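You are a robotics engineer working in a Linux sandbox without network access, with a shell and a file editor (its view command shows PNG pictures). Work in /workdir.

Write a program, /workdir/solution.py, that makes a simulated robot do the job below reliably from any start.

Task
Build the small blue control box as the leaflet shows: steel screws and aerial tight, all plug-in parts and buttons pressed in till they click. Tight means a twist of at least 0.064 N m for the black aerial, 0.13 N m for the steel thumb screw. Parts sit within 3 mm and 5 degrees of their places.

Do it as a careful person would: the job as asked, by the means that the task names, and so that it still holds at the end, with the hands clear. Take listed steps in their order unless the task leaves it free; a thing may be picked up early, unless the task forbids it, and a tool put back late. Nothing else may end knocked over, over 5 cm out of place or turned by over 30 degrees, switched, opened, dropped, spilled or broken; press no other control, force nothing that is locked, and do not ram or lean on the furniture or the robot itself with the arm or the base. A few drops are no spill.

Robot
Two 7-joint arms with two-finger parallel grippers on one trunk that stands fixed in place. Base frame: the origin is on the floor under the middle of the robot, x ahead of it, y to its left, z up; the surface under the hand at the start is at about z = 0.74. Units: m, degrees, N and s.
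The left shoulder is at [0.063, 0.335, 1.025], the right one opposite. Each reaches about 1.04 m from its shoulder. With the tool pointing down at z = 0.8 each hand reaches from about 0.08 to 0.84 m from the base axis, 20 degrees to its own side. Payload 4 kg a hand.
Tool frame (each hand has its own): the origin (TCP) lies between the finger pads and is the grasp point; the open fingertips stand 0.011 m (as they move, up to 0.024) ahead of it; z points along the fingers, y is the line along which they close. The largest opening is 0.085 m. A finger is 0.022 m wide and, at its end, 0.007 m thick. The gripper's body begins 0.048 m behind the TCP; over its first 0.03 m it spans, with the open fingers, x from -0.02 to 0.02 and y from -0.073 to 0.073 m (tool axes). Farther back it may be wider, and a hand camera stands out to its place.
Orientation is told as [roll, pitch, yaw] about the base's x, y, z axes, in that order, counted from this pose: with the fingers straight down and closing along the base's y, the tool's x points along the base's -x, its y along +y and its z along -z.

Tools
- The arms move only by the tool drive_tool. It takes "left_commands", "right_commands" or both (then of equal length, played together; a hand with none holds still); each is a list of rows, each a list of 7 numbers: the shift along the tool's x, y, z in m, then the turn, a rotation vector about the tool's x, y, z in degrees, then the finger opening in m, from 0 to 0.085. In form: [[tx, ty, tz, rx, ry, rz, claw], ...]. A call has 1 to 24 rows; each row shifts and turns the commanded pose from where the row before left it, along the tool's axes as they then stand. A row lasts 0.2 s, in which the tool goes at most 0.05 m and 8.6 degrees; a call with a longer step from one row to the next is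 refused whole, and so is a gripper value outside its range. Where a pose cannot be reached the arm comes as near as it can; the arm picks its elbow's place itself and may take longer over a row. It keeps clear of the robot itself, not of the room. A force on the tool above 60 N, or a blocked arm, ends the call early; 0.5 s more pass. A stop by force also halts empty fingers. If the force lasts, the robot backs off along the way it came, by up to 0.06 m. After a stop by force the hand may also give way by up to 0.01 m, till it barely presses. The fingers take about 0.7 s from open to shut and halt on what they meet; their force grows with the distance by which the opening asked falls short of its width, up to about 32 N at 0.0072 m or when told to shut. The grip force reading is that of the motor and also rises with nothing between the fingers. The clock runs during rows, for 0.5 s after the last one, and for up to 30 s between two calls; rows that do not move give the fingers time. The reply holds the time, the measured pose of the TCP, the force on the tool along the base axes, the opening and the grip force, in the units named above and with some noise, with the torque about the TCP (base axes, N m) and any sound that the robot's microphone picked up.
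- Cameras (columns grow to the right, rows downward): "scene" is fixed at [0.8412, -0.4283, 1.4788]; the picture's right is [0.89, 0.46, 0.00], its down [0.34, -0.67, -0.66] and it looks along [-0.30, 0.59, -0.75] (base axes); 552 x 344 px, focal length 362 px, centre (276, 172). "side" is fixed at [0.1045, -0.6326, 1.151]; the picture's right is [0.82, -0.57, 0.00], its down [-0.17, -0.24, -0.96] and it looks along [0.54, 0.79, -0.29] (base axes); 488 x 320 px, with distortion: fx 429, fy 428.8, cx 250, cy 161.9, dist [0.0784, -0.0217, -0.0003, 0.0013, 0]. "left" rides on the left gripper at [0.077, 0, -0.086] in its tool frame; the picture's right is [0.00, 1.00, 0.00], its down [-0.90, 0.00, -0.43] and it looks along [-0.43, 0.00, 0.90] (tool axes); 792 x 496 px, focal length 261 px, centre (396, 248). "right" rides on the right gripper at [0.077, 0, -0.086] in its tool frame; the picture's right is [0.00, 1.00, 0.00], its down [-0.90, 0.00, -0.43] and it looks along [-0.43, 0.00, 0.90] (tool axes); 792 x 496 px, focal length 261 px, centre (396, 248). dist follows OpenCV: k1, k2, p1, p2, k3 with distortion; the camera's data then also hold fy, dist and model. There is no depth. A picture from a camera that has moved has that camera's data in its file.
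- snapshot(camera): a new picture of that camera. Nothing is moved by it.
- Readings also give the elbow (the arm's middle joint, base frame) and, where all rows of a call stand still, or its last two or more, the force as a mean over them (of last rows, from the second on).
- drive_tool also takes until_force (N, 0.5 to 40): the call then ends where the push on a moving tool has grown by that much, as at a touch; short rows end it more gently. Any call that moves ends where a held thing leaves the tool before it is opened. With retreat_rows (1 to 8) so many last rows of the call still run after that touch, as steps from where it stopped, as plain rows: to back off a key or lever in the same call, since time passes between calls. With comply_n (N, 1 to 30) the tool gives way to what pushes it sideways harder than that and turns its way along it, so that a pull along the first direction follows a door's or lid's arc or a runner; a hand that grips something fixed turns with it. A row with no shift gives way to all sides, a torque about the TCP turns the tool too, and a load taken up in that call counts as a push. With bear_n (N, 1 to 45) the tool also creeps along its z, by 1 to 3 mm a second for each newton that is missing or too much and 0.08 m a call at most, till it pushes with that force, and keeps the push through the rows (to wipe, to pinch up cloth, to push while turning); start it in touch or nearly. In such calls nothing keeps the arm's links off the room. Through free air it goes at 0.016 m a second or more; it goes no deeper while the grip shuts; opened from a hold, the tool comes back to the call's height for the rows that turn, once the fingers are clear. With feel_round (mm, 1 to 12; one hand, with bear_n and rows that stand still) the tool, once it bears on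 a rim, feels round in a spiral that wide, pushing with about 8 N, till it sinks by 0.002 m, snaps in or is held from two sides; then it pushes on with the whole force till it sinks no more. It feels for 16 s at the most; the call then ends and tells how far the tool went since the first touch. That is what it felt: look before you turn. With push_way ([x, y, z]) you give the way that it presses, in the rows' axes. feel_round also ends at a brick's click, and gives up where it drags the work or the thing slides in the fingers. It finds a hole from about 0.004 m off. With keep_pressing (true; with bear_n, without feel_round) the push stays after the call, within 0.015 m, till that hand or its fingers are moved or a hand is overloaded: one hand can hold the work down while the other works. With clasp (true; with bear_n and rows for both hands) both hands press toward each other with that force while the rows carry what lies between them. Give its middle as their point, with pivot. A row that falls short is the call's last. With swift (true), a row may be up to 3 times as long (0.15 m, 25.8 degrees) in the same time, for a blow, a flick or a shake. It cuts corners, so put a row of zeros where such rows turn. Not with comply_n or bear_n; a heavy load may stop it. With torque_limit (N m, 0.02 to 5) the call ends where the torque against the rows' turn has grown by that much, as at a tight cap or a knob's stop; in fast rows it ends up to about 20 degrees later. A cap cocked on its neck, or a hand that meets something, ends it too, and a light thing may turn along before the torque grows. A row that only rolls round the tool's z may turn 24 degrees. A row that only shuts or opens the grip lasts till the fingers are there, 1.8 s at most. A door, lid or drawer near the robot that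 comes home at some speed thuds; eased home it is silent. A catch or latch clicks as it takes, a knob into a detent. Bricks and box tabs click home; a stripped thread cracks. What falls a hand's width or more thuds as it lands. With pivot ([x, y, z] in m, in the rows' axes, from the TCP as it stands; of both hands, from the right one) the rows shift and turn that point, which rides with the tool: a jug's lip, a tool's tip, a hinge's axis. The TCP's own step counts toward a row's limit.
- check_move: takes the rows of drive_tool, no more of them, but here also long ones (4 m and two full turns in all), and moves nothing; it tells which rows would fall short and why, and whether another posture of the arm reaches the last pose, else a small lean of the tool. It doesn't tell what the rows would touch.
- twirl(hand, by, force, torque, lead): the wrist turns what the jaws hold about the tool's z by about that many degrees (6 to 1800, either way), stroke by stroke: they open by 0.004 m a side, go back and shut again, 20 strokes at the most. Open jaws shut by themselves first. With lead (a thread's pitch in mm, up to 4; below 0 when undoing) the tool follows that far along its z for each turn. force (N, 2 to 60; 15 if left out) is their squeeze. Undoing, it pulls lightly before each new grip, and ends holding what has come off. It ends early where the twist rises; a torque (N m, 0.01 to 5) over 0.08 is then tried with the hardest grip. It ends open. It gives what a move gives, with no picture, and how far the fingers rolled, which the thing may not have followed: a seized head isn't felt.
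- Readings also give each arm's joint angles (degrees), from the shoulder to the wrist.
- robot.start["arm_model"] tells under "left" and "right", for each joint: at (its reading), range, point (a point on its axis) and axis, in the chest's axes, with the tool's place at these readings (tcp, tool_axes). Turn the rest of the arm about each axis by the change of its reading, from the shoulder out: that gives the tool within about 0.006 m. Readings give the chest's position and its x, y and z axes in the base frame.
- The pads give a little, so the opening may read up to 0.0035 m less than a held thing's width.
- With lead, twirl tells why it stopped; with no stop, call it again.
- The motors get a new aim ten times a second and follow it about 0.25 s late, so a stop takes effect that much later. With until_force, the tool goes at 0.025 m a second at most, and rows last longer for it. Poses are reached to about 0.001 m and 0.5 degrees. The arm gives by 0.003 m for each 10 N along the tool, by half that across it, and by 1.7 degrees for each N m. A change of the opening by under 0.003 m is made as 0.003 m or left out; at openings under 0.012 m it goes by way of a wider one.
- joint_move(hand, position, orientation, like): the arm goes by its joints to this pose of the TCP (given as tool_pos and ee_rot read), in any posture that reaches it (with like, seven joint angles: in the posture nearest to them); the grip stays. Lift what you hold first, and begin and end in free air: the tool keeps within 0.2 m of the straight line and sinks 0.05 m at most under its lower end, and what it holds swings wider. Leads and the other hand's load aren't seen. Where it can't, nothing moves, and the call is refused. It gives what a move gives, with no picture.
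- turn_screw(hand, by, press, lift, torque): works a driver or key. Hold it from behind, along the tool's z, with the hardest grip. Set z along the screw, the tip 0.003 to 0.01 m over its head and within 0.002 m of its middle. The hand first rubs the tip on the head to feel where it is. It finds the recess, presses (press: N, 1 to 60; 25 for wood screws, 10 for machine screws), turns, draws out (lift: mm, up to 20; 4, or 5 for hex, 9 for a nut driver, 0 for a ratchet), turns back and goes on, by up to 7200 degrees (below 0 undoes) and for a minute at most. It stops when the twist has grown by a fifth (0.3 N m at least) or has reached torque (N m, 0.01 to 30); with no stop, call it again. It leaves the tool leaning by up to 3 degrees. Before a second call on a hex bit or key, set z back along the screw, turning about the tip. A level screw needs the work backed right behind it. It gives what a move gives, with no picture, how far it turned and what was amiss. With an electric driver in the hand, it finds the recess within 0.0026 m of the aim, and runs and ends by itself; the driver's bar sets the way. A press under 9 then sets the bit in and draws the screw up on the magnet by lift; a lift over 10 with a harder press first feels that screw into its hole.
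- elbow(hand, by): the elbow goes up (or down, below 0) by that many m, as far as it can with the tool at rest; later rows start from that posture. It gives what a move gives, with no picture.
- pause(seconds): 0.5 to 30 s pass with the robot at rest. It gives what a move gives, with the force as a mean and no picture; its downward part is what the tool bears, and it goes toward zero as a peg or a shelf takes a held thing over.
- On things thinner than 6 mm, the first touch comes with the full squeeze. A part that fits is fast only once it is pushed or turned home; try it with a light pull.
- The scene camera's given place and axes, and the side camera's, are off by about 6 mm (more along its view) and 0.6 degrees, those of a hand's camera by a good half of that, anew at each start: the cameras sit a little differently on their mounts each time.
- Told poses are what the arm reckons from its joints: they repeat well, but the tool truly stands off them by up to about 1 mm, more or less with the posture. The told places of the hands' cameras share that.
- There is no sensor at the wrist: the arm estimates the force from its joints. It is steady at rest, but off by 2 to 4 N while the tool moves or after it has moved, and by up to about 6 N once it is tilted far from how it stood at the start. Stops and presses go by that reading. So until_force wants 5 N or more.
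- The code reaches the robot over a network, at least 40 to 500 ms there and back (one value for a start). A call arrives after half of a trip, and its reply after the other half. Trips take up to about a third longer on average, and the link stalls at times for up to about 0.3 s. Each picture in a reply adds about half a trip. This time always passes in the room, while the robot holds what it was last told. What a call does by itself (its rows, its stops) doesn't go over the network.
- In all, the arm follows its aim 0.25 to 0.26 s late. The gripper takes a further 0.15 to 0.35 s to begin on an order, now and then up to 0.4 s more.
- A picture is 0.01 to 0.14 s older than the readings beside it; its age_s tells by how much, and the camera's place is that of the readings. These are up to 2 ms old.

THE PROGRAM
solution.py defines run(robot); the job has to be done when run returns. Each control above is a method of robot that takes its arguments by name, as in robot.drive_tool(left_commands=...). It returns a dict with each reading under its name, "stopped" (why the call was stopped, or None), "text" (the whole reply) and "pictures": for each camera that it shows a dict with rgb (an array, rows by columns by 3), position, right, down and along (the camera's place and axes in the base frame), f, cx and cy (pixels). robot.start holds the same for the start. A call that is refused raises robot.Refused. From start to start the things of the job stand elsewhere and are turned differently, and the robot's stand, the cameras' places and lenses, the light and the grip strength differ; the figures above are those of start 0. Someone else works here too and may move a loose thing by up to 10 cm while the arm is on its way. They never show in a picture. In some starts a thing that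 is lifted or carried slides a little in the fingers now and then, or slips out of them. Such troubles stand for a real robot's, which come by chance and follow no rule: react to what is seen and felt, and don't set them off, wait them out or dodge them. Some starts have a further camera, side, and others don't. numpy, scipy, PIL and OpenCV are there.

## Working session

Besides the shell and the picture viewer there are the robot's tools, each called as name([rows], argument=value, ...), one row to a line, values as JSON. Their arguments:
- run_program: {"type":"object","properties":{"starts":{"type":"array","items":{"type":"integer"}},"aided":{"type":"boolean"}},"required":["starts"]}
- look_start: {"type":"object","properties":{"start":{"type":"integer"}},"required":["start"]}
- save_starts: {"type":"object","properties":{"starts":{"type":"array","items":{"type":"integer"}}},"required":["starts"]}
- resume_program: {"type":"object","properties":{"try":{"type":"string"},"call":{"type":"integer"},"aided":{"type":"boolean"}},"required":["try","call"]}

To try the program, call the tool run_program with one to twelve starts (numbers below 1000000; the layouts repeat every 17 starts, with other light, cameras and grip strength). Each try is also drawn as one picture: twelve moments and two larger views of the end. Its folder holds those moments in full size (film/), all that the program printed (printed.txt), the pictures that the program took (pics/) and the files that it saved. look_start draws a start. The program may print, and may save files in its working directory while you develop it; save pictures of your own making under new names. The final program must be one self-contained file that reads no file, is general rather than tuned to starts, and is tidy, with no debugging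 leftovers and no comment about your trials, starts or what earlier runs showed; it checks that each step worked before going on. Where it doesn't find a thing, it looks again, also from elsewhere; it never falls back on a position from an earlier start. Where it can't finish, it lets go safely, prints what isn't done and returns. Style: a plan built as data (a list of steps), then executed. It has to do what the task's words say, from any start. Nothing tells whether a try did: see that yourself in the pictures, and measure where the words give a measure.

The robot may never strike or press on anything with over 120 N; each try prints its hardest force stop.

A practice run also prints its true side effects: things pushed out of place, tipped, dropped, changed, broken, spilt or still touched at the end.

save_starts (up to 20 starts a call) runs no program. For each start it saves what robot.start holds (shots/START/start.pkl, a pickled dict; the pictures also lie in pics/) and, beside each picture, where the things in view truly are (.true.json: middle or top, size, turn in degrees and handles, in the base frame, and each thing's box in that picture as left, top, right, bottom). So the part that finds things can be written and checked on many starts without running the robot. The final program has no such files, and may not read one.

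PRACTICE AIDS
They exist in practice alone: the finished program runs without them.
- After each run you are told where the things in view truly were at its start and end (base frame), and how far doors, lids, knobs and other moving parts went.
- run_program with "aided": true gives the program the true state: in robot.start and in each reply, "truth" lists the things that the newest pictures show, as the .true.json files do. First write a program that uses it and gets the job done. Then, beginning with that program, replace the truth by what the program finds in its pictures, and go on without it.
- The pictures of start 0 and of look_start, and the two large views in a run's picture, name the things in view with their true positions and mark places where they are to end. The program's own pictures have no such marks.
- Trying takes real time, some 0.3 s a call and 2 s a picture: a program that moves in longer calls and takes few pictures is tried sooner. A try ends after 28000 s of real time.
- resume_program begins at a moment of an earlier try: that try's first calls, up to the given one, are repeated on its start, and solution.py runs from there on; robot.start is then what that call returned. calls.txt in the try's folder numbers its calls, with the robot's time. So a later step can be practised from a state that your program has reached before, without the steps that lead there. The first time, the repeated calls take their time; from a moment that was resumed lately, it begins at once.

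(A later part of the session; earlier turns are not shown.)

```bash
cd /workdir; ls; wc -l src/*.py tools/*.py; cat src/a_base.py src/b_shapes.py src/c_hand.py
```

```text
__pycache__
data
lib.py
phys.py
pics
runs
shots
solution.py
src
start0
tools
view
    94 src/a_base.py
   185 src/b_shapes.py
    46 src/c_hand.py
   206 src/d_view.py
   147 src/e_fit.py
    93 src/e_tumble.py
    41 src/f_room.py
    78 src/g_parts.py
    62 src/k_kin.py
   116 src/l_arm.py
   203 src/m_bench.py
   143 src/n_plan.py
   285 src/p_job.py
    29 src/z_main.py
    38 tools/ba.py
     4 tools/build.py
    11 tools/dev.py
    25 tools/dry.py
    18 tools/dv.py
     2 tools/ed.py
    69 tools/fingers.py
   106 tools/geo.py
    21 tools/hunt1.py
    20 tools/hunt2.py
    16 tools/inhand.py
    19 tools/kv.py
    36 tools/m1.py
    17 tools/m2.py
    33 tools/m3.py
    17 tools/miss.py
    18 tools/mont.py
    21 tools/ortho.py
    23 tools/rings.py
    30 tools/stock.py
    28 tools/stock2.py
    13 tools/t.py
    14 tools/tab.py
    40 tools/tail_drop.py
    72 tools/tail_log.py
    16 tools/tail_survey.py
    10 tools/tv.py
  2465 total
"""Build the blue control box as its leaflet shows.

Lengths are millimetres and angles degrees; poses are 4 x 4 matrices in the base frame.
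Things are found and measured by matching small solid models to the hand cameras' pictures.
"""
from contextlib import suppress
from dataclasses import dataclass, replace
from functools import lru_cache
from itertools import islice, product
from operator import itemgetter

import cv2
import numpy as np
from scipy import ndimage
from scipy.spatial.transform import Rotation


class Trouble(Exception):
    """An action did not come out as it should."""


class Lost(Trouble):
    """A thing is no longer where it was taken to be."""


class NoWay(Trouble):
    """An arm cannot get to where it is needed."""


# ---------------------------------------------------------------- poses

TABLE = 740.0
X, Y, Z = np.eye(3)
DOWN = np.diag([-1.0, 1.0, -1.0, 1.0])


def shift(*offset):
    pose = np.eye(4)
    pose[:3, 3] = np.hstack(offset)
    return pose


def turn(axis, degrees=1.0):
    pose = np.eye(4)
    pose[:3, :3] = cv2.Rodrigues(np.radians(np.multiply(axis, float(degrees))))[0]
    return pose


def twist(six):
    """The pose made by three shifts and a rotation vector."""
    return shift(six[:3]) @ turn(six[3:])


def raised(pose, height):
    return shift(0, 0, height) @ pose


def drawn_back(tool, length):
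    """The tool moved upward, but not along the line on which its fingers close."""
    return shift(length * unit(Z - tool[2, 1] * tool[:3, 1])) @ tool


def inverse(pose):
    return np.linalg.inv(pose)


def place(pose, points):
    return points @ pose[:3, :3].T + pose[:3, 3]


def unit(vectors):
    return vectors / (np.linalg.norm(vectors, axis=-1, keepdims=True) + 1e-9)


def angle(a, b):
    return np.degrees(np.arccos(np.clip(unit(a) @ unit(b), -1, 1)))


def rotation(pose):
    return Rotation.from_matrix(pose[:3, :3]).as_rotvec(degrees=True)


def heading(pose):
    return np.degrees(np.arctan2(pose[1, 0], pose[0, 0]))


def distance(a, b):
    return np.linalg.norm(a[:3, 3] - b[:3, 3])


def hand_pose(x, y, z, yaw, lean=0.0):
    """Fingers down at this yaw, leaning about the line along which they close."""
    return shift(x, y, z) @ turn(Z, yaw) @ DOWN @ turn(Y, lean)


# ---------------------------------------------------------------- solid models

def spread(low, high, pitch):
    count = max(1, round((high - low) / pitch))
    return low + (np.arange(count) + 0.5) * (high - low) / count


class Brick:
    """An upright block. Without height it is a flat mark; with a wall it is an open frame."""

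    def __init__(self, x, y, bottom, top, length, width, colour, wall=0.0):
        self.low = np.array([x - length / 2, y - width / 2, bottom])
        self.high = np.array([x + length / 2, y + width / 2, top])
        self.colour, self.wall, self.flat = colour, wall, top == bottom
        self.blocks = [] if self.flat else [(self.low, self.high)]
        if wall:
            self.blocks = [block for side in wall * np.eye(3)[:2] for block in (
                (self.low, np.where(side, self.low + side, self.high)),
                (np.where(side, self.high - side, self.low), self.high))]

    def edges(self, pitch):
        inset = self.wall * (X + Y)
        frames = [(self.low, self.high)]
        if self.wall:
            frames.append((np.where(Z, self.high, self.low + inset), self.high - inset))
        for (low, high), axis in product(frames, range(3)):
            if high[axis] - low[axis] > 3:
                spans = [spread(low[k], high[k], pitch) if k == axis else sorted({low[k], high[k]}) for k in range(3)]
                points = np.array(list(product(*spans)))
                yield points, np.tile(np.eye(3)[axis], (len(points), 1))

    def faces(self, pitch):
        for (low, high), axis, sign in product(self.blocks or [(self.low, self.high)], range(3), (-1, 1)):
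            if np.delete(high - low, axis).min() > 1.9 and (sign > 0 or not self.flat):
                spans = [[high[k] if sign > 0 else low[k]] if k == axis else spread(low[k], high[k], pitch)
                         for k in range(3)]
                points = np.array(list(product(*spans)))
                yield points, np.tile(sign * np.eye(3)[axis], (len(points), 1))


class Drum:
    """An upright cylinder or cone. Without height it is a flat mark."""

    def __init__(self, x, y, bottom, top, radius, colour, top_radius=None):
        self.centre = np.array([x, y, 0.0])
        self.bottom, self.top, self.colour, self.flat = bottom, top, colour, top == bottom
        self.radius, self.top_radius = radius, top_radius or radius
        self.low = self.centre + [-radius, -radius, bottom]
        self.high = self.centre + [radius, radius, top]

    @staticmethod
    def spokes(radius, pitch, least):
        turns = np.linspace(0, 2 * np.pi, max(least, round(2 * np.pi * radius / pitch)), endpoint=False)
        return np.column_stack([np.cos(turns), np.sin(turns), 0 * turns])

    def edges(self, pitch):
        for z, radius in {(self.bottom, self.radius), (self.top, self.top_radius)}:
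            spokes = self.spokes(radius, pitch, 10)
            yield self.centre + z * Z + radius * spokes, np.cross(Z, spokes)

    def flanks(self, eye, pitch):
        """The two lines that bound the side as seen from the eye."""
        away = eye - self.centre
        taper = (self.top_radius - self.radius) / (self.top - self.bottom)
        half = np.arccos(np.clip((self.radius + taper * (eye[2] - self.bottom)) / np.hypot(*away[:2]), -1, 1))
        for side in np.arctan2(away[1], away[0]) + np.array([-half, half]):
            spoke = np.array([np.cos(side), np.sin(side), 0])
            line = Z + taper * spoke
            rises = spread(0, self.top - self.bottom, pitch)[:, None]
            yield self.centre + self.bottom * Z + self.radius * spoke + rises * line, np.tile(unit(line), (len(rises), 1))

    def faces(self, pitch):
        for z, radius, sign in [(self.top, self.top_radius, 1)] + [(self.bottom, self.radius, -1)] * (not self.flat):
            points = np.vstack([r * self.spokes(r, pitch, 3) for r in spread(0, radius, pitch)])
            yield self.centre + z * Z + points, np.tile(sign * Z, (len(points), 1))
        if self.top - self.bottom > 1.9:
            for z in spread(self.bottom, self.top, pitch):
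                radius = np.interp(z, [self.bottom, self.top], [self.radius, self.top_radius])
                spokes = self.spokes(radius, pitch, 6)
                yield self.centre + z * Z + radius * spokes, spokes


class Shape:
    """A rigid thing made of bricks and drums: its edges, its coloured skin, its bulk."""

    def __init__(self, pitch, *pieces, tops=()):
        self.pitch = pitch
        self.low = np.min([piece.low for piece in pieces], 0)
        self.high = np.max([piece.high for piece in pieces], 0)
        self.middle = (self.low + self.high) / 2
        self.size = np.linalg.norm(self.high - self.middle)
        self.drums = [piece for piece in pieces if isinstance(piece, Drum) and not piece.flat]
        self.blocks = np.array([block for piece in pieces for block in getattr(piece, 'blocks', [])]).reshape(-1, 2, 3)
        self.rods = np.array([(*d.centre[:2], d.bottom, d.top, d.radius, d.top_radius) for d in self.drums]).reshape(-1, 6)
        points, tangents = map(np.vstack, zip(*[edge for piece in pieces for edge in piece.edges(pitch)]))
        outside = self.gap_to(points) > -0.1
        self.edge_points, self.tangents = points[outside], tangents[outside]
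        skin = []
        for index, piece in enumerate(pieces):
            for points, normals in piece.faces(1.25 * pitch):
                bare = self.gap_to(points + 0.1 * normals) > 0
                for mark in [later for later in pieces[index + 1:] if later.flat]:
                    bare &= np.any((points < mark.low - 0.1) | (points > mark.high + 0.1), 1)
                skin += [(point, normal, piece.colour) for point, normal in zip(points[bare], normals[bare])]
        self.skin, self.normals, self.colours = map(np.array, zip(*skin))
        self.tops = tops or [pieces[0].colour]
        self.round = not len(self.blocks)

    def gap_to(self, points):
        """Distance of each point from the bulk; below zero inside it."""
        points = points[:, None]
        beyond = np.maximum(self.blocks[:, 0] - points, points - self.blocks[:, 1])
        x, y, bottom, top, radius, top_radius = self.rods.T
        z = points[..., 2]
        radii = radius + (top_radius - radius) * np.clip((z - bottom) / (top - bottom), 0, 1)
        around = np.stack([np.hypot(points[..., 0] - x, points[..., 1] - y) - radii, np.maximum(bottom - z, z - top)], -1)
        return np.hstack([np.linalg.norm(np.maximum(d, 0), axis=-1) + np.minimum(d.max(-1), 0)
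                          for d in (beyond, around)]).min(1)

    def hides(self, points, eye, skin=0.15):
        """Which points the bulk hides from the eye; a skin below zero swells the bulk."""
        rays = (eye - points)[:, None] + 1e-7
        points = points[:, None]
        near = (self.blocks[:, 0] + skin - points) / rays
        far = (self.blocks[:, 1] - skin - points) / rays
        hidden = np.any(np.maximum(np.minimum(near, far).max(-1), 0) < np.minimum(np.maximum(near, far).min(-1), 1), 1)
        offset = points[..., :2] - self.rods[:, :2]
        a, b = np.sum(rays[..., :2] ** 2, -1), np.sum(offset * rays[..., :2], -1)
        root = np.sqrt(np.maximum(b * b - a * (np.sum(offset ** 2, -1) - (self.rods[:, 4:].min(1) - skin) ** 2), 0))
        near = (self.rods[:, 2] + skin - points[..., 2]) / rays[..., 2]
        far = (self.rods[:, 3] - skin - points[..., 2]) / rays[..., 2]
        enter = np.maximum(np.maximum((-b - root) / a, np.minimum(near, far)), 0)
        leave = np.minimum(np.minimum((-b + root) / a, np.maximum(near, far)), 1)
        return hidden | np.any(enter < leave, 1)

    def outline(self, eye):
        """Points and directions of the edges seen from the eye."""
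        lines = [(self.edge_points, self.tangents)]
        lines += [flank for drum in self.drums if drum.top - drum.bottom > 3 for flank in drum.flanks(eye, self.pitch)]
        points, tangents = map(np.vstack, zip(*lines))
        seen = ~self.hides(points, eye)
        return points[seen], tangents[seen]


def button(colour):
    return Shape(3, Drum(0, 0, 0, 15, 11, colour), Drum(0, 0, 0, 0, 5.5, 'any'))


CORNERS = [(69, 44), (-69, -44)]
PINS = [(-35, -29), (-35, 29), (35, -29)]
STEMS = {'green': (-32, -28), 'white': (12, -28), 'black': (56, -28)}
MARKER = ['1101', '0110', '1000', '0101']

BOX = Shape(8, Brick(0, 0, 0, 44, 160, 110, 'blue', wall=3), Brick(0, 0, 3, 6, 156, 106, 'blue'),
            Brick(-52, 6, 6, 13, 28.6, 56.6, 'black', wall=2.5),
            *[Drum(x, y, 6, 44, 7.4, 'blue') for x, y in CORNERS],
            *[Drum(x, y, 44, 44, 4.7, 'any') for x, y in CORNERS],
            *[Drum(16 + x, y - 4, 6, 12, 4.2, 'blue') for x, y in PINS + [(35, 29)]],
            *[Drum(16 + x, y - 4, 12, 19, 2, 'any') for x, y in PINS])
BOARD = Shape(4, Brick(0, 0, 0, 1.6, 82, 70, 'varnish'), Brick(-3, -2, 1.6, 19.6, 16, 20, 'steel'),
              Brick(25, -8, 1.6, 11, 22.6, 28.6, 'black', wall=2), Brick(25, -8, 1.6, 1.6, 18, 24, 'black'),
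              Brick(-3, 25, 1.6, 11, 38, 12.7, 'white', wall=2), Brick(-3, 25, 1.6, 1.6, 34, 8, 'any'),
              *[Drum(x, y, 1.6, 1.6, 2.6, 'any') for x, y in PINS])
LID = Shape(6, Brick(0, 0, 6, 10, 160, 110, 'blue'), Brick(0, 0, 0, 6, 120, 102, 'blue'),
            Drum(-4, 18, 10, 24, 19, 'yellow'), Drum(-4, 18, 24, 31, 4.8, 'red'),
            *[Drum(x, y, 10, 14, 13, 'white') for x, y in STEMS.values()],
            *[Drum(x, y, 14, 21, 4.8, colour) for colour, (x, y) in STEMS.items()],
            Brick(37, 16, 10, 15, 32.6, 32.6, 'blue', wall=2.5),
            Drum(-60, 36, 10, 12.5, 7, 'any'), Drum(-60, 36, 12.5, 20, 2, 'any'),
            *[Drum(x, y, 10, 10, 2.9, 'any') for x, y in CORNERS])
RELAY = Shape(3, Brick(0, 0, 0, 26, 16, 22, 'orange'))
CARD = Shape(3, Brick(0, 0, 0, 27, 32, 6, 'purple'), Brick(0, 0, 11, 22, 22, 6.8, 'any'))
BATTERY = Shape(4, Brick(0, 0, 0, 28, 22, 50, 'yellow'), Brick(0, 0, 5.5, 28.2, 22.4, 15.2, 'black'))
SCREW = Shape(2.5, Drum(0, 0, 0, 9, 2.5, 'steel'), Drum(0, 0, 9, 14, 5.5, 'steel'), Drum(0, 0, 14, 25, 9, 'steel'))
TILE = Shape(3, Brick(0, 0, 0, 15, 26, 26, 'white'), Brick(0, 0, 15, 15, 20, 20, 'any'),
             *[Brick(column * 10 / 3 - 5, 5 - row * 10 / 3, 15, 15, 2.9, 2.9, 'white' if cell == '1' else 'black')
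               for row, cells in enumerate(MARKER) for column, cell in enumerate(cells)], tops=['white', 'black'])
MUSHROOM = Shape(4, Drum(0, 0, 0, 15.7, 10.5, 'red'), Drum(0, 0, 15.7, 23.7, 19, 'red'), Drum(0, 0, 0, 0, 5.3, 'any'))
AERIAL = Shape(3, Drum(0, 0, 0, 14, 7.5, 'black'), Drum(0, 0, 14, 72, 6.6, 'black', top_radius=4.2),
               Drum(0, 0, 75, 75, 3, 'any'))
HOLDER = Shape(8, Brick(0, 0, 0, 14, 150, 72, 'grey'), Drum(-55, 22, 14, 14, 3, 'any'), Drum(0, 22, 14, 14, 3, 'any'))
REST = Shape(4, Brick(-25, 0, 0, 12, 8, 70, 'grey'), Brick(25, 0, 0, 12, 8, 70, 'grey'),
             Brick(0, 0, 0, 3.5, 42, 12, 'grey'))

OPEN = 85.0
WRIST = Shape(14, Drum(0, 0, -350, -55, 47, 'any'), Brick(65, 0, -115, -72, 70, 50, 'any'),
              Brick(10, 0, -200, -115, 140, 90, 'any'))


def fingertip(gap):
    """How far the fingertips stand ahead of the grasp point."""
    return np.sqrt(57.15 ** 2 - (gap / 2 - 5.5) ** 2) - 33.04


@lru_cache(maxsize=None)
def fingers(gap):
    tip = fingertip(gap)
    pieces = [Brick(0, side * (gap + thick) / 2, tip - back, tip - front, 22, thick, 'any')
              for side in (-1, 1) for thick, front, back in [(7, 0, 18), (13.5, 18, 42)]]
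    inner, outer = min(gap / 2, 26), max(gap / 2 + 32, 50)
    pieces += [Brick(0, side * (inner + outer) / 2, -48, tip - 42, 40, outer - inner, 'any') for side in (-1, 1)]
    return Shape(7, *pieces, Brick(0, 0, -78, -48, 40, 2 * outer, 'any'))


@dataclass(eq=False)
class Body:
    """A shape somewhere in the room."""
    shape: Shape
    pose: np.ndarray = None

    @property
    def middle(self):
        return place(self.pose, self.shape.middle)

    @property
    def points(self):
        return place(self.pose, np.vstack([self.shape.edge_points, self.shape.skin]))

    def nudged(self, step):
        """The body after a twist about its middle."""
        return Body(self.shape, shift(self.middle) @ twist(step) @ shift(-self.middle) @ self.pose)

    def gap_to(self, points):
        return self.shape.gap_to(place(inverse(self.pose), points))

    def hides(self, points, eye):
        back = inverse(self.pose)
        return self.shape.hides(place(back, points), place(back, eye), skin=-1.0)
```

```bash
cd /workdir; cat src/p_job.py src/z_main.py
```

```text
# ---------------------------------------------------------------- handling

SEEN = 0.35
GLARE = 0.5
WIDE = (9, 6, 4, 2.5, 2, 1.5)


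class Handler(Bench):
    """Takes things and puts them down, checking each action by sight and touch."""

    def __init__(self, robot):
        super().__init__(robot)
        self.move = None

    def measure(self, thing, view, load=None):
        """Fit the thing to a close view, in which it has to be about where it was taken to be."""
        away = unit((thing.middle - view.eye) * (X + Y))
        guesses = [thing.nudged(np.r_[step * away, 0, 0, 0]) for step in (0, -4, 4)]
        score, body = best_of(guesses, [view], self.standing(thing) + [load] * bool(load), LEVEL, WIDE, GLARE)
        if score < SEEN:
            raise Lost(f'the {thing.name} is not where it was')
        self.note(thing, body.pose)

    def reach_for(self, move):
        """Measure the thing from above and bring the open fingers down round it."""
        arm, thing, hover = move.arm, move.thing, move.hover
        self.measure(thing, self.look_from(arm, drawn_back(thing.pose @ move.grasp, hover)))
        tool = thing.pose @ move.grasp
        arm.set_opening(move.opening)
        arm.drive(drawn_back(tool, hover), rest=1)
        if arm.lower(tool, pace=5, force=8) > 2:
            raise Lost(f'the fingers met something beside the {thing.name}')
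        arm.load, self.move = inverse(move.grasp), move

    def take(self, move):
        """Grip the thing, measure it in the fingers while it still rests at a known height, and lift it."""
        arm, thing, width = move.arm, move.thing, move.grip.width
        self.reach_for(move)
        arm.set_opening(0)
        if not arm.grips(width):
            arm.set_opening(max(arm.gap, width) + SPARE)
            raise Lost(f'the fingers did not close on the {thing.name}')
        arm.held, arm.width = thing, width
        view = arm.look()
        gripped = fit(Body(thing.shape, view.hand.pose @ arm.load), [view], self.standing(), LEVEL / 10, (4, 2.5, 2, 1.5))
        arm.load = inverse(view.hand.pose) @ gripped.pose
        arm.rise(HOVER)

    def regard_load(self, view):
        """Measure how far the held thing has slid up or down in the fingers."""
        arm = self.move.arm
        guesses = [Body(arm.held.shape, raised(view.hand.pose @ arm.load, rise)) for rise in (0, 3, -3, -6, -10)]
        _, load = best_of(guesses, [view], [], np.array([0, 0, 3, 0.5, 0.5, 0.5]), leniency=GLARE)
        arm.load = inverse(view.hand.pose) @ load.pose
        return load

    def let_go(self, pose):
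        """Leave the thing between the fingers at this pose and draw back."""
        move = self.move
        move.arm.held, move.thing.pose = None, pose
        move.arm.set_opening(move.opening)
        move.arm.drive(drawn_back(move.arm.goal, move.hover), pace=15)

    def put(self, target):
        """Set the held thing down on the table."""
        arm = self.move.arm
        self.regard_load(self.look_from(arm, raised(target @ self.move.grasp, HOVER)))
        tool = target @ inverse(arm.load)
        if (arm.lower(raised(tool, 8), pace=5, force=8) or arm.lower(raised(tool, -1.5), pace=1, force=6)) > 20:
            raise Lost('the spot on the table is not free')
        self.let_go(target)

    def set_aside(self):
        """Put down what is held: upright if that can be done, else on its side, else where it came from."""
        move = replace(self.move, wrist=self.move.arm.reading('joint angles')[6])
        planner = Planner(self, move.thing)
        ways = (planner.best([move], targets) for stances in (AS_DRAWN, toppled(move.thing))
                for targets in islice(filter(None, planner.free_poses(stances, 25)), 40))
        self.put(next(filter(None, ways), replace(move, target=move.thing.pose)).target)

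    def fetch(self, part):
        """Take the part so that it can go to its seat; by way of the table if it has to be turned or handed on."""
        for _ in range(5):
            if part.pose is None:
                raise Lost(f'the {part.name} is not to be seen')
            planner = Planner(self, part)
            move = planner.to_seat(part.pose)
            if move:
                return self.take(move)
            move = (planner.to_table(lambda pose: planner.to_seat(pose, plain=True))
                    or planner.to_table(stances=toppled(part), spare=45))
            if not move:
                break
            self.take(move)
            self.put(move.target)
            part.last = move.target
            self.hunt(part)
        raise NoWay(f'no hand can bring the {part.name} to its seat')

    def back_off(self):
        """Lift any hand that is down among the things, and empty it."""
        for arm in self.arms.values():
            arm.rise(max(0, TABLE + 125 - arm.goal[2, 3]))
            if arm.held:
                self.set_aside()


# ---------------------------------------------------------------- building

class Builder(Handler):
    """Fits the parts, and checks each by touch, sound and sight."""

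    def regard(self, host):
        """Measure the load, and its host if the load leaves enough of that in sight. Tells whether it does."""
        view = self.move.arm.look()
        load = self.regard_load(view)
        in_sight = view.sees(host.points, [load]).mean() > 0.3
        if in_sight:
            self.measure(host, view, load)
        return in_sight

    def bring(self, part):
        """Hold the part over its seat, with both measured. Returns which way round it goes in."""
        self.fetch(part)
        arm, tool = self.move.arm, raised(self.move.target @ self.move.grasp, HOVER)
        way = inverse(self.seat_of(part)) @ self.move.target
        for back in (110, 60, 0) if part.shape.size > 80 else (0, 60, 110):
            with suppress(NoWay):
                self.travel(arm, shift(-back * unit(tool[:3, 0] * (X + Y))) @ tool)
                if self.regard(self.kit[part.seat.host]):
                    break
        self.travel(arm, raised(self.seat_of(part) @ way, HOVER) @ inverse(arm.load))
        return way

    def insert(self, part, force=0):
        """Bring the part into its seat, or with the force till it clicks, and keep hold of it. Returns the seat."""
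        way = self.bring(part)
        arm, rim = self.move.arm, part.seat.rim
        arm.clicked = False

        def entered():
            return (arm.pose @ arm.load)[2, 3] - seat[2, 3] < (rim + part.seat.meets) / 2

        for attempt in range(3):
            arm.drive(raised(self.seat_of(part) @ way, rim + 8) @ inverse(arm.load), pace=8)
            self.regard(self.kit[part.seat.host])
            seat = self.seat_of(part) @ way
            arm.drive(raised(seat, rim + 4) @ inverse(arm.load), pace=4, rest=1)
            arm.lower(raised(seat, -1.5) @ inverse(arm.load), pace=1, force=6)
            if force and not arm.clicked:
                arm.press(force)
            if not (arm.clicked if force else entered()):
                arm.press(force + 8, feel_round=3)
            part.clicked |= arm.clicked
            if part.clicked or entered() and (attempt or not force):
                return seat
        raise Trouble(f'the {part.name} does not go in')

    def sits(self, part, pose, proud=0.0):
        """Whether the pose is that of the part in its seat, or proud of it by no more than so much."""
        if pose is None:
            return False
        offset = min([inverse(seat) @ pose for seat in self.seats_of(part)], key=lambda p: np.linalg.norm(rotation(p)))
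        aside = place(offset, part.shape.middle) - part.shape.middle
        return (np.linalg.norm(rotation(offset)[:3 - part.shape.round]) < (8 if proud else 4.5)
                and np.linalg.norm(aside[:2]) < 2.2 and -3 < aside[2] < proud + 1.8)

    def confirm(self, part):
        """Look whether the part sits in its seat; in doubt, from all round."""
        view = self.look_from(self.move.arm, self.move.arm.goal)
        self.measure(self.kit[part.seat.host], view) if part.shape.size < 80 else self.measure(part, view)
        part.pose = min(self.seats_of(part), key=lambda seat: np.linalg.norm(rotation(inverse(seat) @ part.pose)))
        score, body = best_of([part], [view], self.standing(part), np.array([0.5, 0.5, 3, 1, 1, 1]), leniency=GLARE)
        if score < 0.5 or not self.sits(part, body.pose):
            part.last = part.pose
            self.hunt(part)
            if not self.sits(part, part.pose):
                raise Trouble(f'the {part.name} does not sit in its place')
        part.fitted = True

    def push_home(self, part):
        """Press on the part's top with the tips of the shut fingers."""
        arm = self.move.arm
        top = place(part.pose, part.shape.high * Z)
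        tool = hand_pose(*top[:2], top[2] + fingertip(0), heading(part.pose @ self.move.grasp @ DOWN))
        self.travel(arm, raised(tool, 45))
        arm.set_opening(0)
        arm.clicked = False
        arm.lower(raised(tool, 12), pace=5, force=8)
        arm.lower(raised(tool, -1), pace=1, force=6)
        arm.press(32)
        part.clicked |= arm.clicked
        arm.rise(45)

    def can_work_at(self, pose):
        """Whether, with the box at this pose, an upright hand can reach each seat and turn freely over the threads."""
        move = pose @ inverse(self.kit['box'].pose)
        for part in self.kit.values():
            if part.seat:
                spot = (move @ self.seat_of(part))[:3, 3]
                tools = [hand_pose(*spot[:2], spot[2] + z, yaw) for z in (30, 120) for yaw in (180, 90)]
                sweep = spot + (105 if part.shape in (SCREW, AERIAL) else 60) * Drum.spokes(1, 1, 16) + 105 * Z
                if self.room.gap_to(sweep).min() < 3 or not any(
                        arm.chain.solve(tools)[1].all() for arm in self.arms.values()):
                    return False
        return True

    # The steps of the plan.

    def set_out(self, box):
        if box.pose is None:
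            raise Lost('the box is not to be seen')
        if not self.can_work_at(box.pose):
            move = Planner(self, box).to_table(self.can_work_at)
            if not move:
                raise NoWay('the box cannot be brought within reach')
            self.take(move)
            self.put(move.target)
            self.measure(box, self.look_from(move.arm, move.arm.goal))
        box.fitted = True

    def lay_in(self, part):
        if self.sits(part, part.pose):
            part.fitted = True
        else:
            self.let_go(self.insert(part))
            self.confirm(part)

    def snap_in(self, part, force):
        if not self.sits(part, part.pose, part.seat.meets):
            self.let_go(self.insert(part, force))
        if not part.clicked:
            self.push_home(part)
        self.confirm(part)

    def screw_in(self, part, tight, firm):
        if not self.sits(part, part.pose, part.seat.meets):
            seat = self.insert(part)
            if not self.move.plain:
                self.let_go(raised(seat, part.seat.meets))
        if not self.move.arm.held:
            self.reach_for(Planner(self, part).picks(part.pose, True)[0])
        arm, part.pose = self.move.arm, self.seat_of(part)
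        height = (part.pose @ self.move.grasp)[2, 3] + 1.5

        def twirl(degrees, torque):
            if not arm.held:
                arm.drive(hand_pose(*arm.goal[:2, 3], height, heading(arm.goal @ DOWN)), pace=3)
            return arm.twirl(degrees, torque)

        done = any(twirl(850, 0.045) for _ in range(5)) and any(twirl(50, tight) for _ in range(3))
        if done:
            twirl(30, firm)
        self.let_go(part.pose)
        if not done:
            raise Trouble(f'the {part.name} did not come tight')
        self.confirm(part)

    def carry_out(self, action, name, *efforts):
        """Try a step until it works, looking everything over after each failure. Tells whether it did."""
        part = self.kit[name]
        for self.failures in range(8):
            try:
                if self.failures or not self.room:
                    self.back_off()
                    self.survey()
                if self.failures:
                    self.hunt(part)
                    self.room.note_clutter(self.views, self.standing())
                action(self, part, *efforts)
                return True
            except Trouble as trouble:
                print(f'{name}: {trouble}')
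        return False

    def withdraw(self):
        """Empty the hands and take them clear."""
        for _ in range(3):
            with suppress(Trouble):
                self.back_off()
                for side, arm in self.arms.items():
                    self.travel(arm, PARKS[side])
                return


# ---------------------------------------------------------------- the job

PLAN = [
    (Builder.set_out, 'box'),
    (Builder.lay_in, 'board'),
    (Builder.snap_in, 'relay', 22),
    (Builder.snap_in, 'card', 16),
    (Builder.snap_in, 'battery', 20),
    (Builder.lay_in, 'lid'),
    (Builder.screw_in, 'first screw', 0.145, 0.19),
    (Builder.screw_in, 'second screw', 0.145, 0.19),
    (Builder.snap_in, 'tile', 18),
    (Builder.snap_in, 'green button', 16),
    (Builder.snap_in, 'white button', 16),
    (Builder.snap_in, 'black button', 16),
    (Builder.snap_in, 'mushroom', 16),
    (Builder.screw_in, 'aerial', 0.085, 0.11),
]


def run(robot):
    builder = Builder(robot)
    for index, step in enumerate(PLAN):
        if not builder.carry_out(*step):
            print('Not done:', ', '.join(step[1] for step in PLAN[index:]))
            break
    builder.withdraw()
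```

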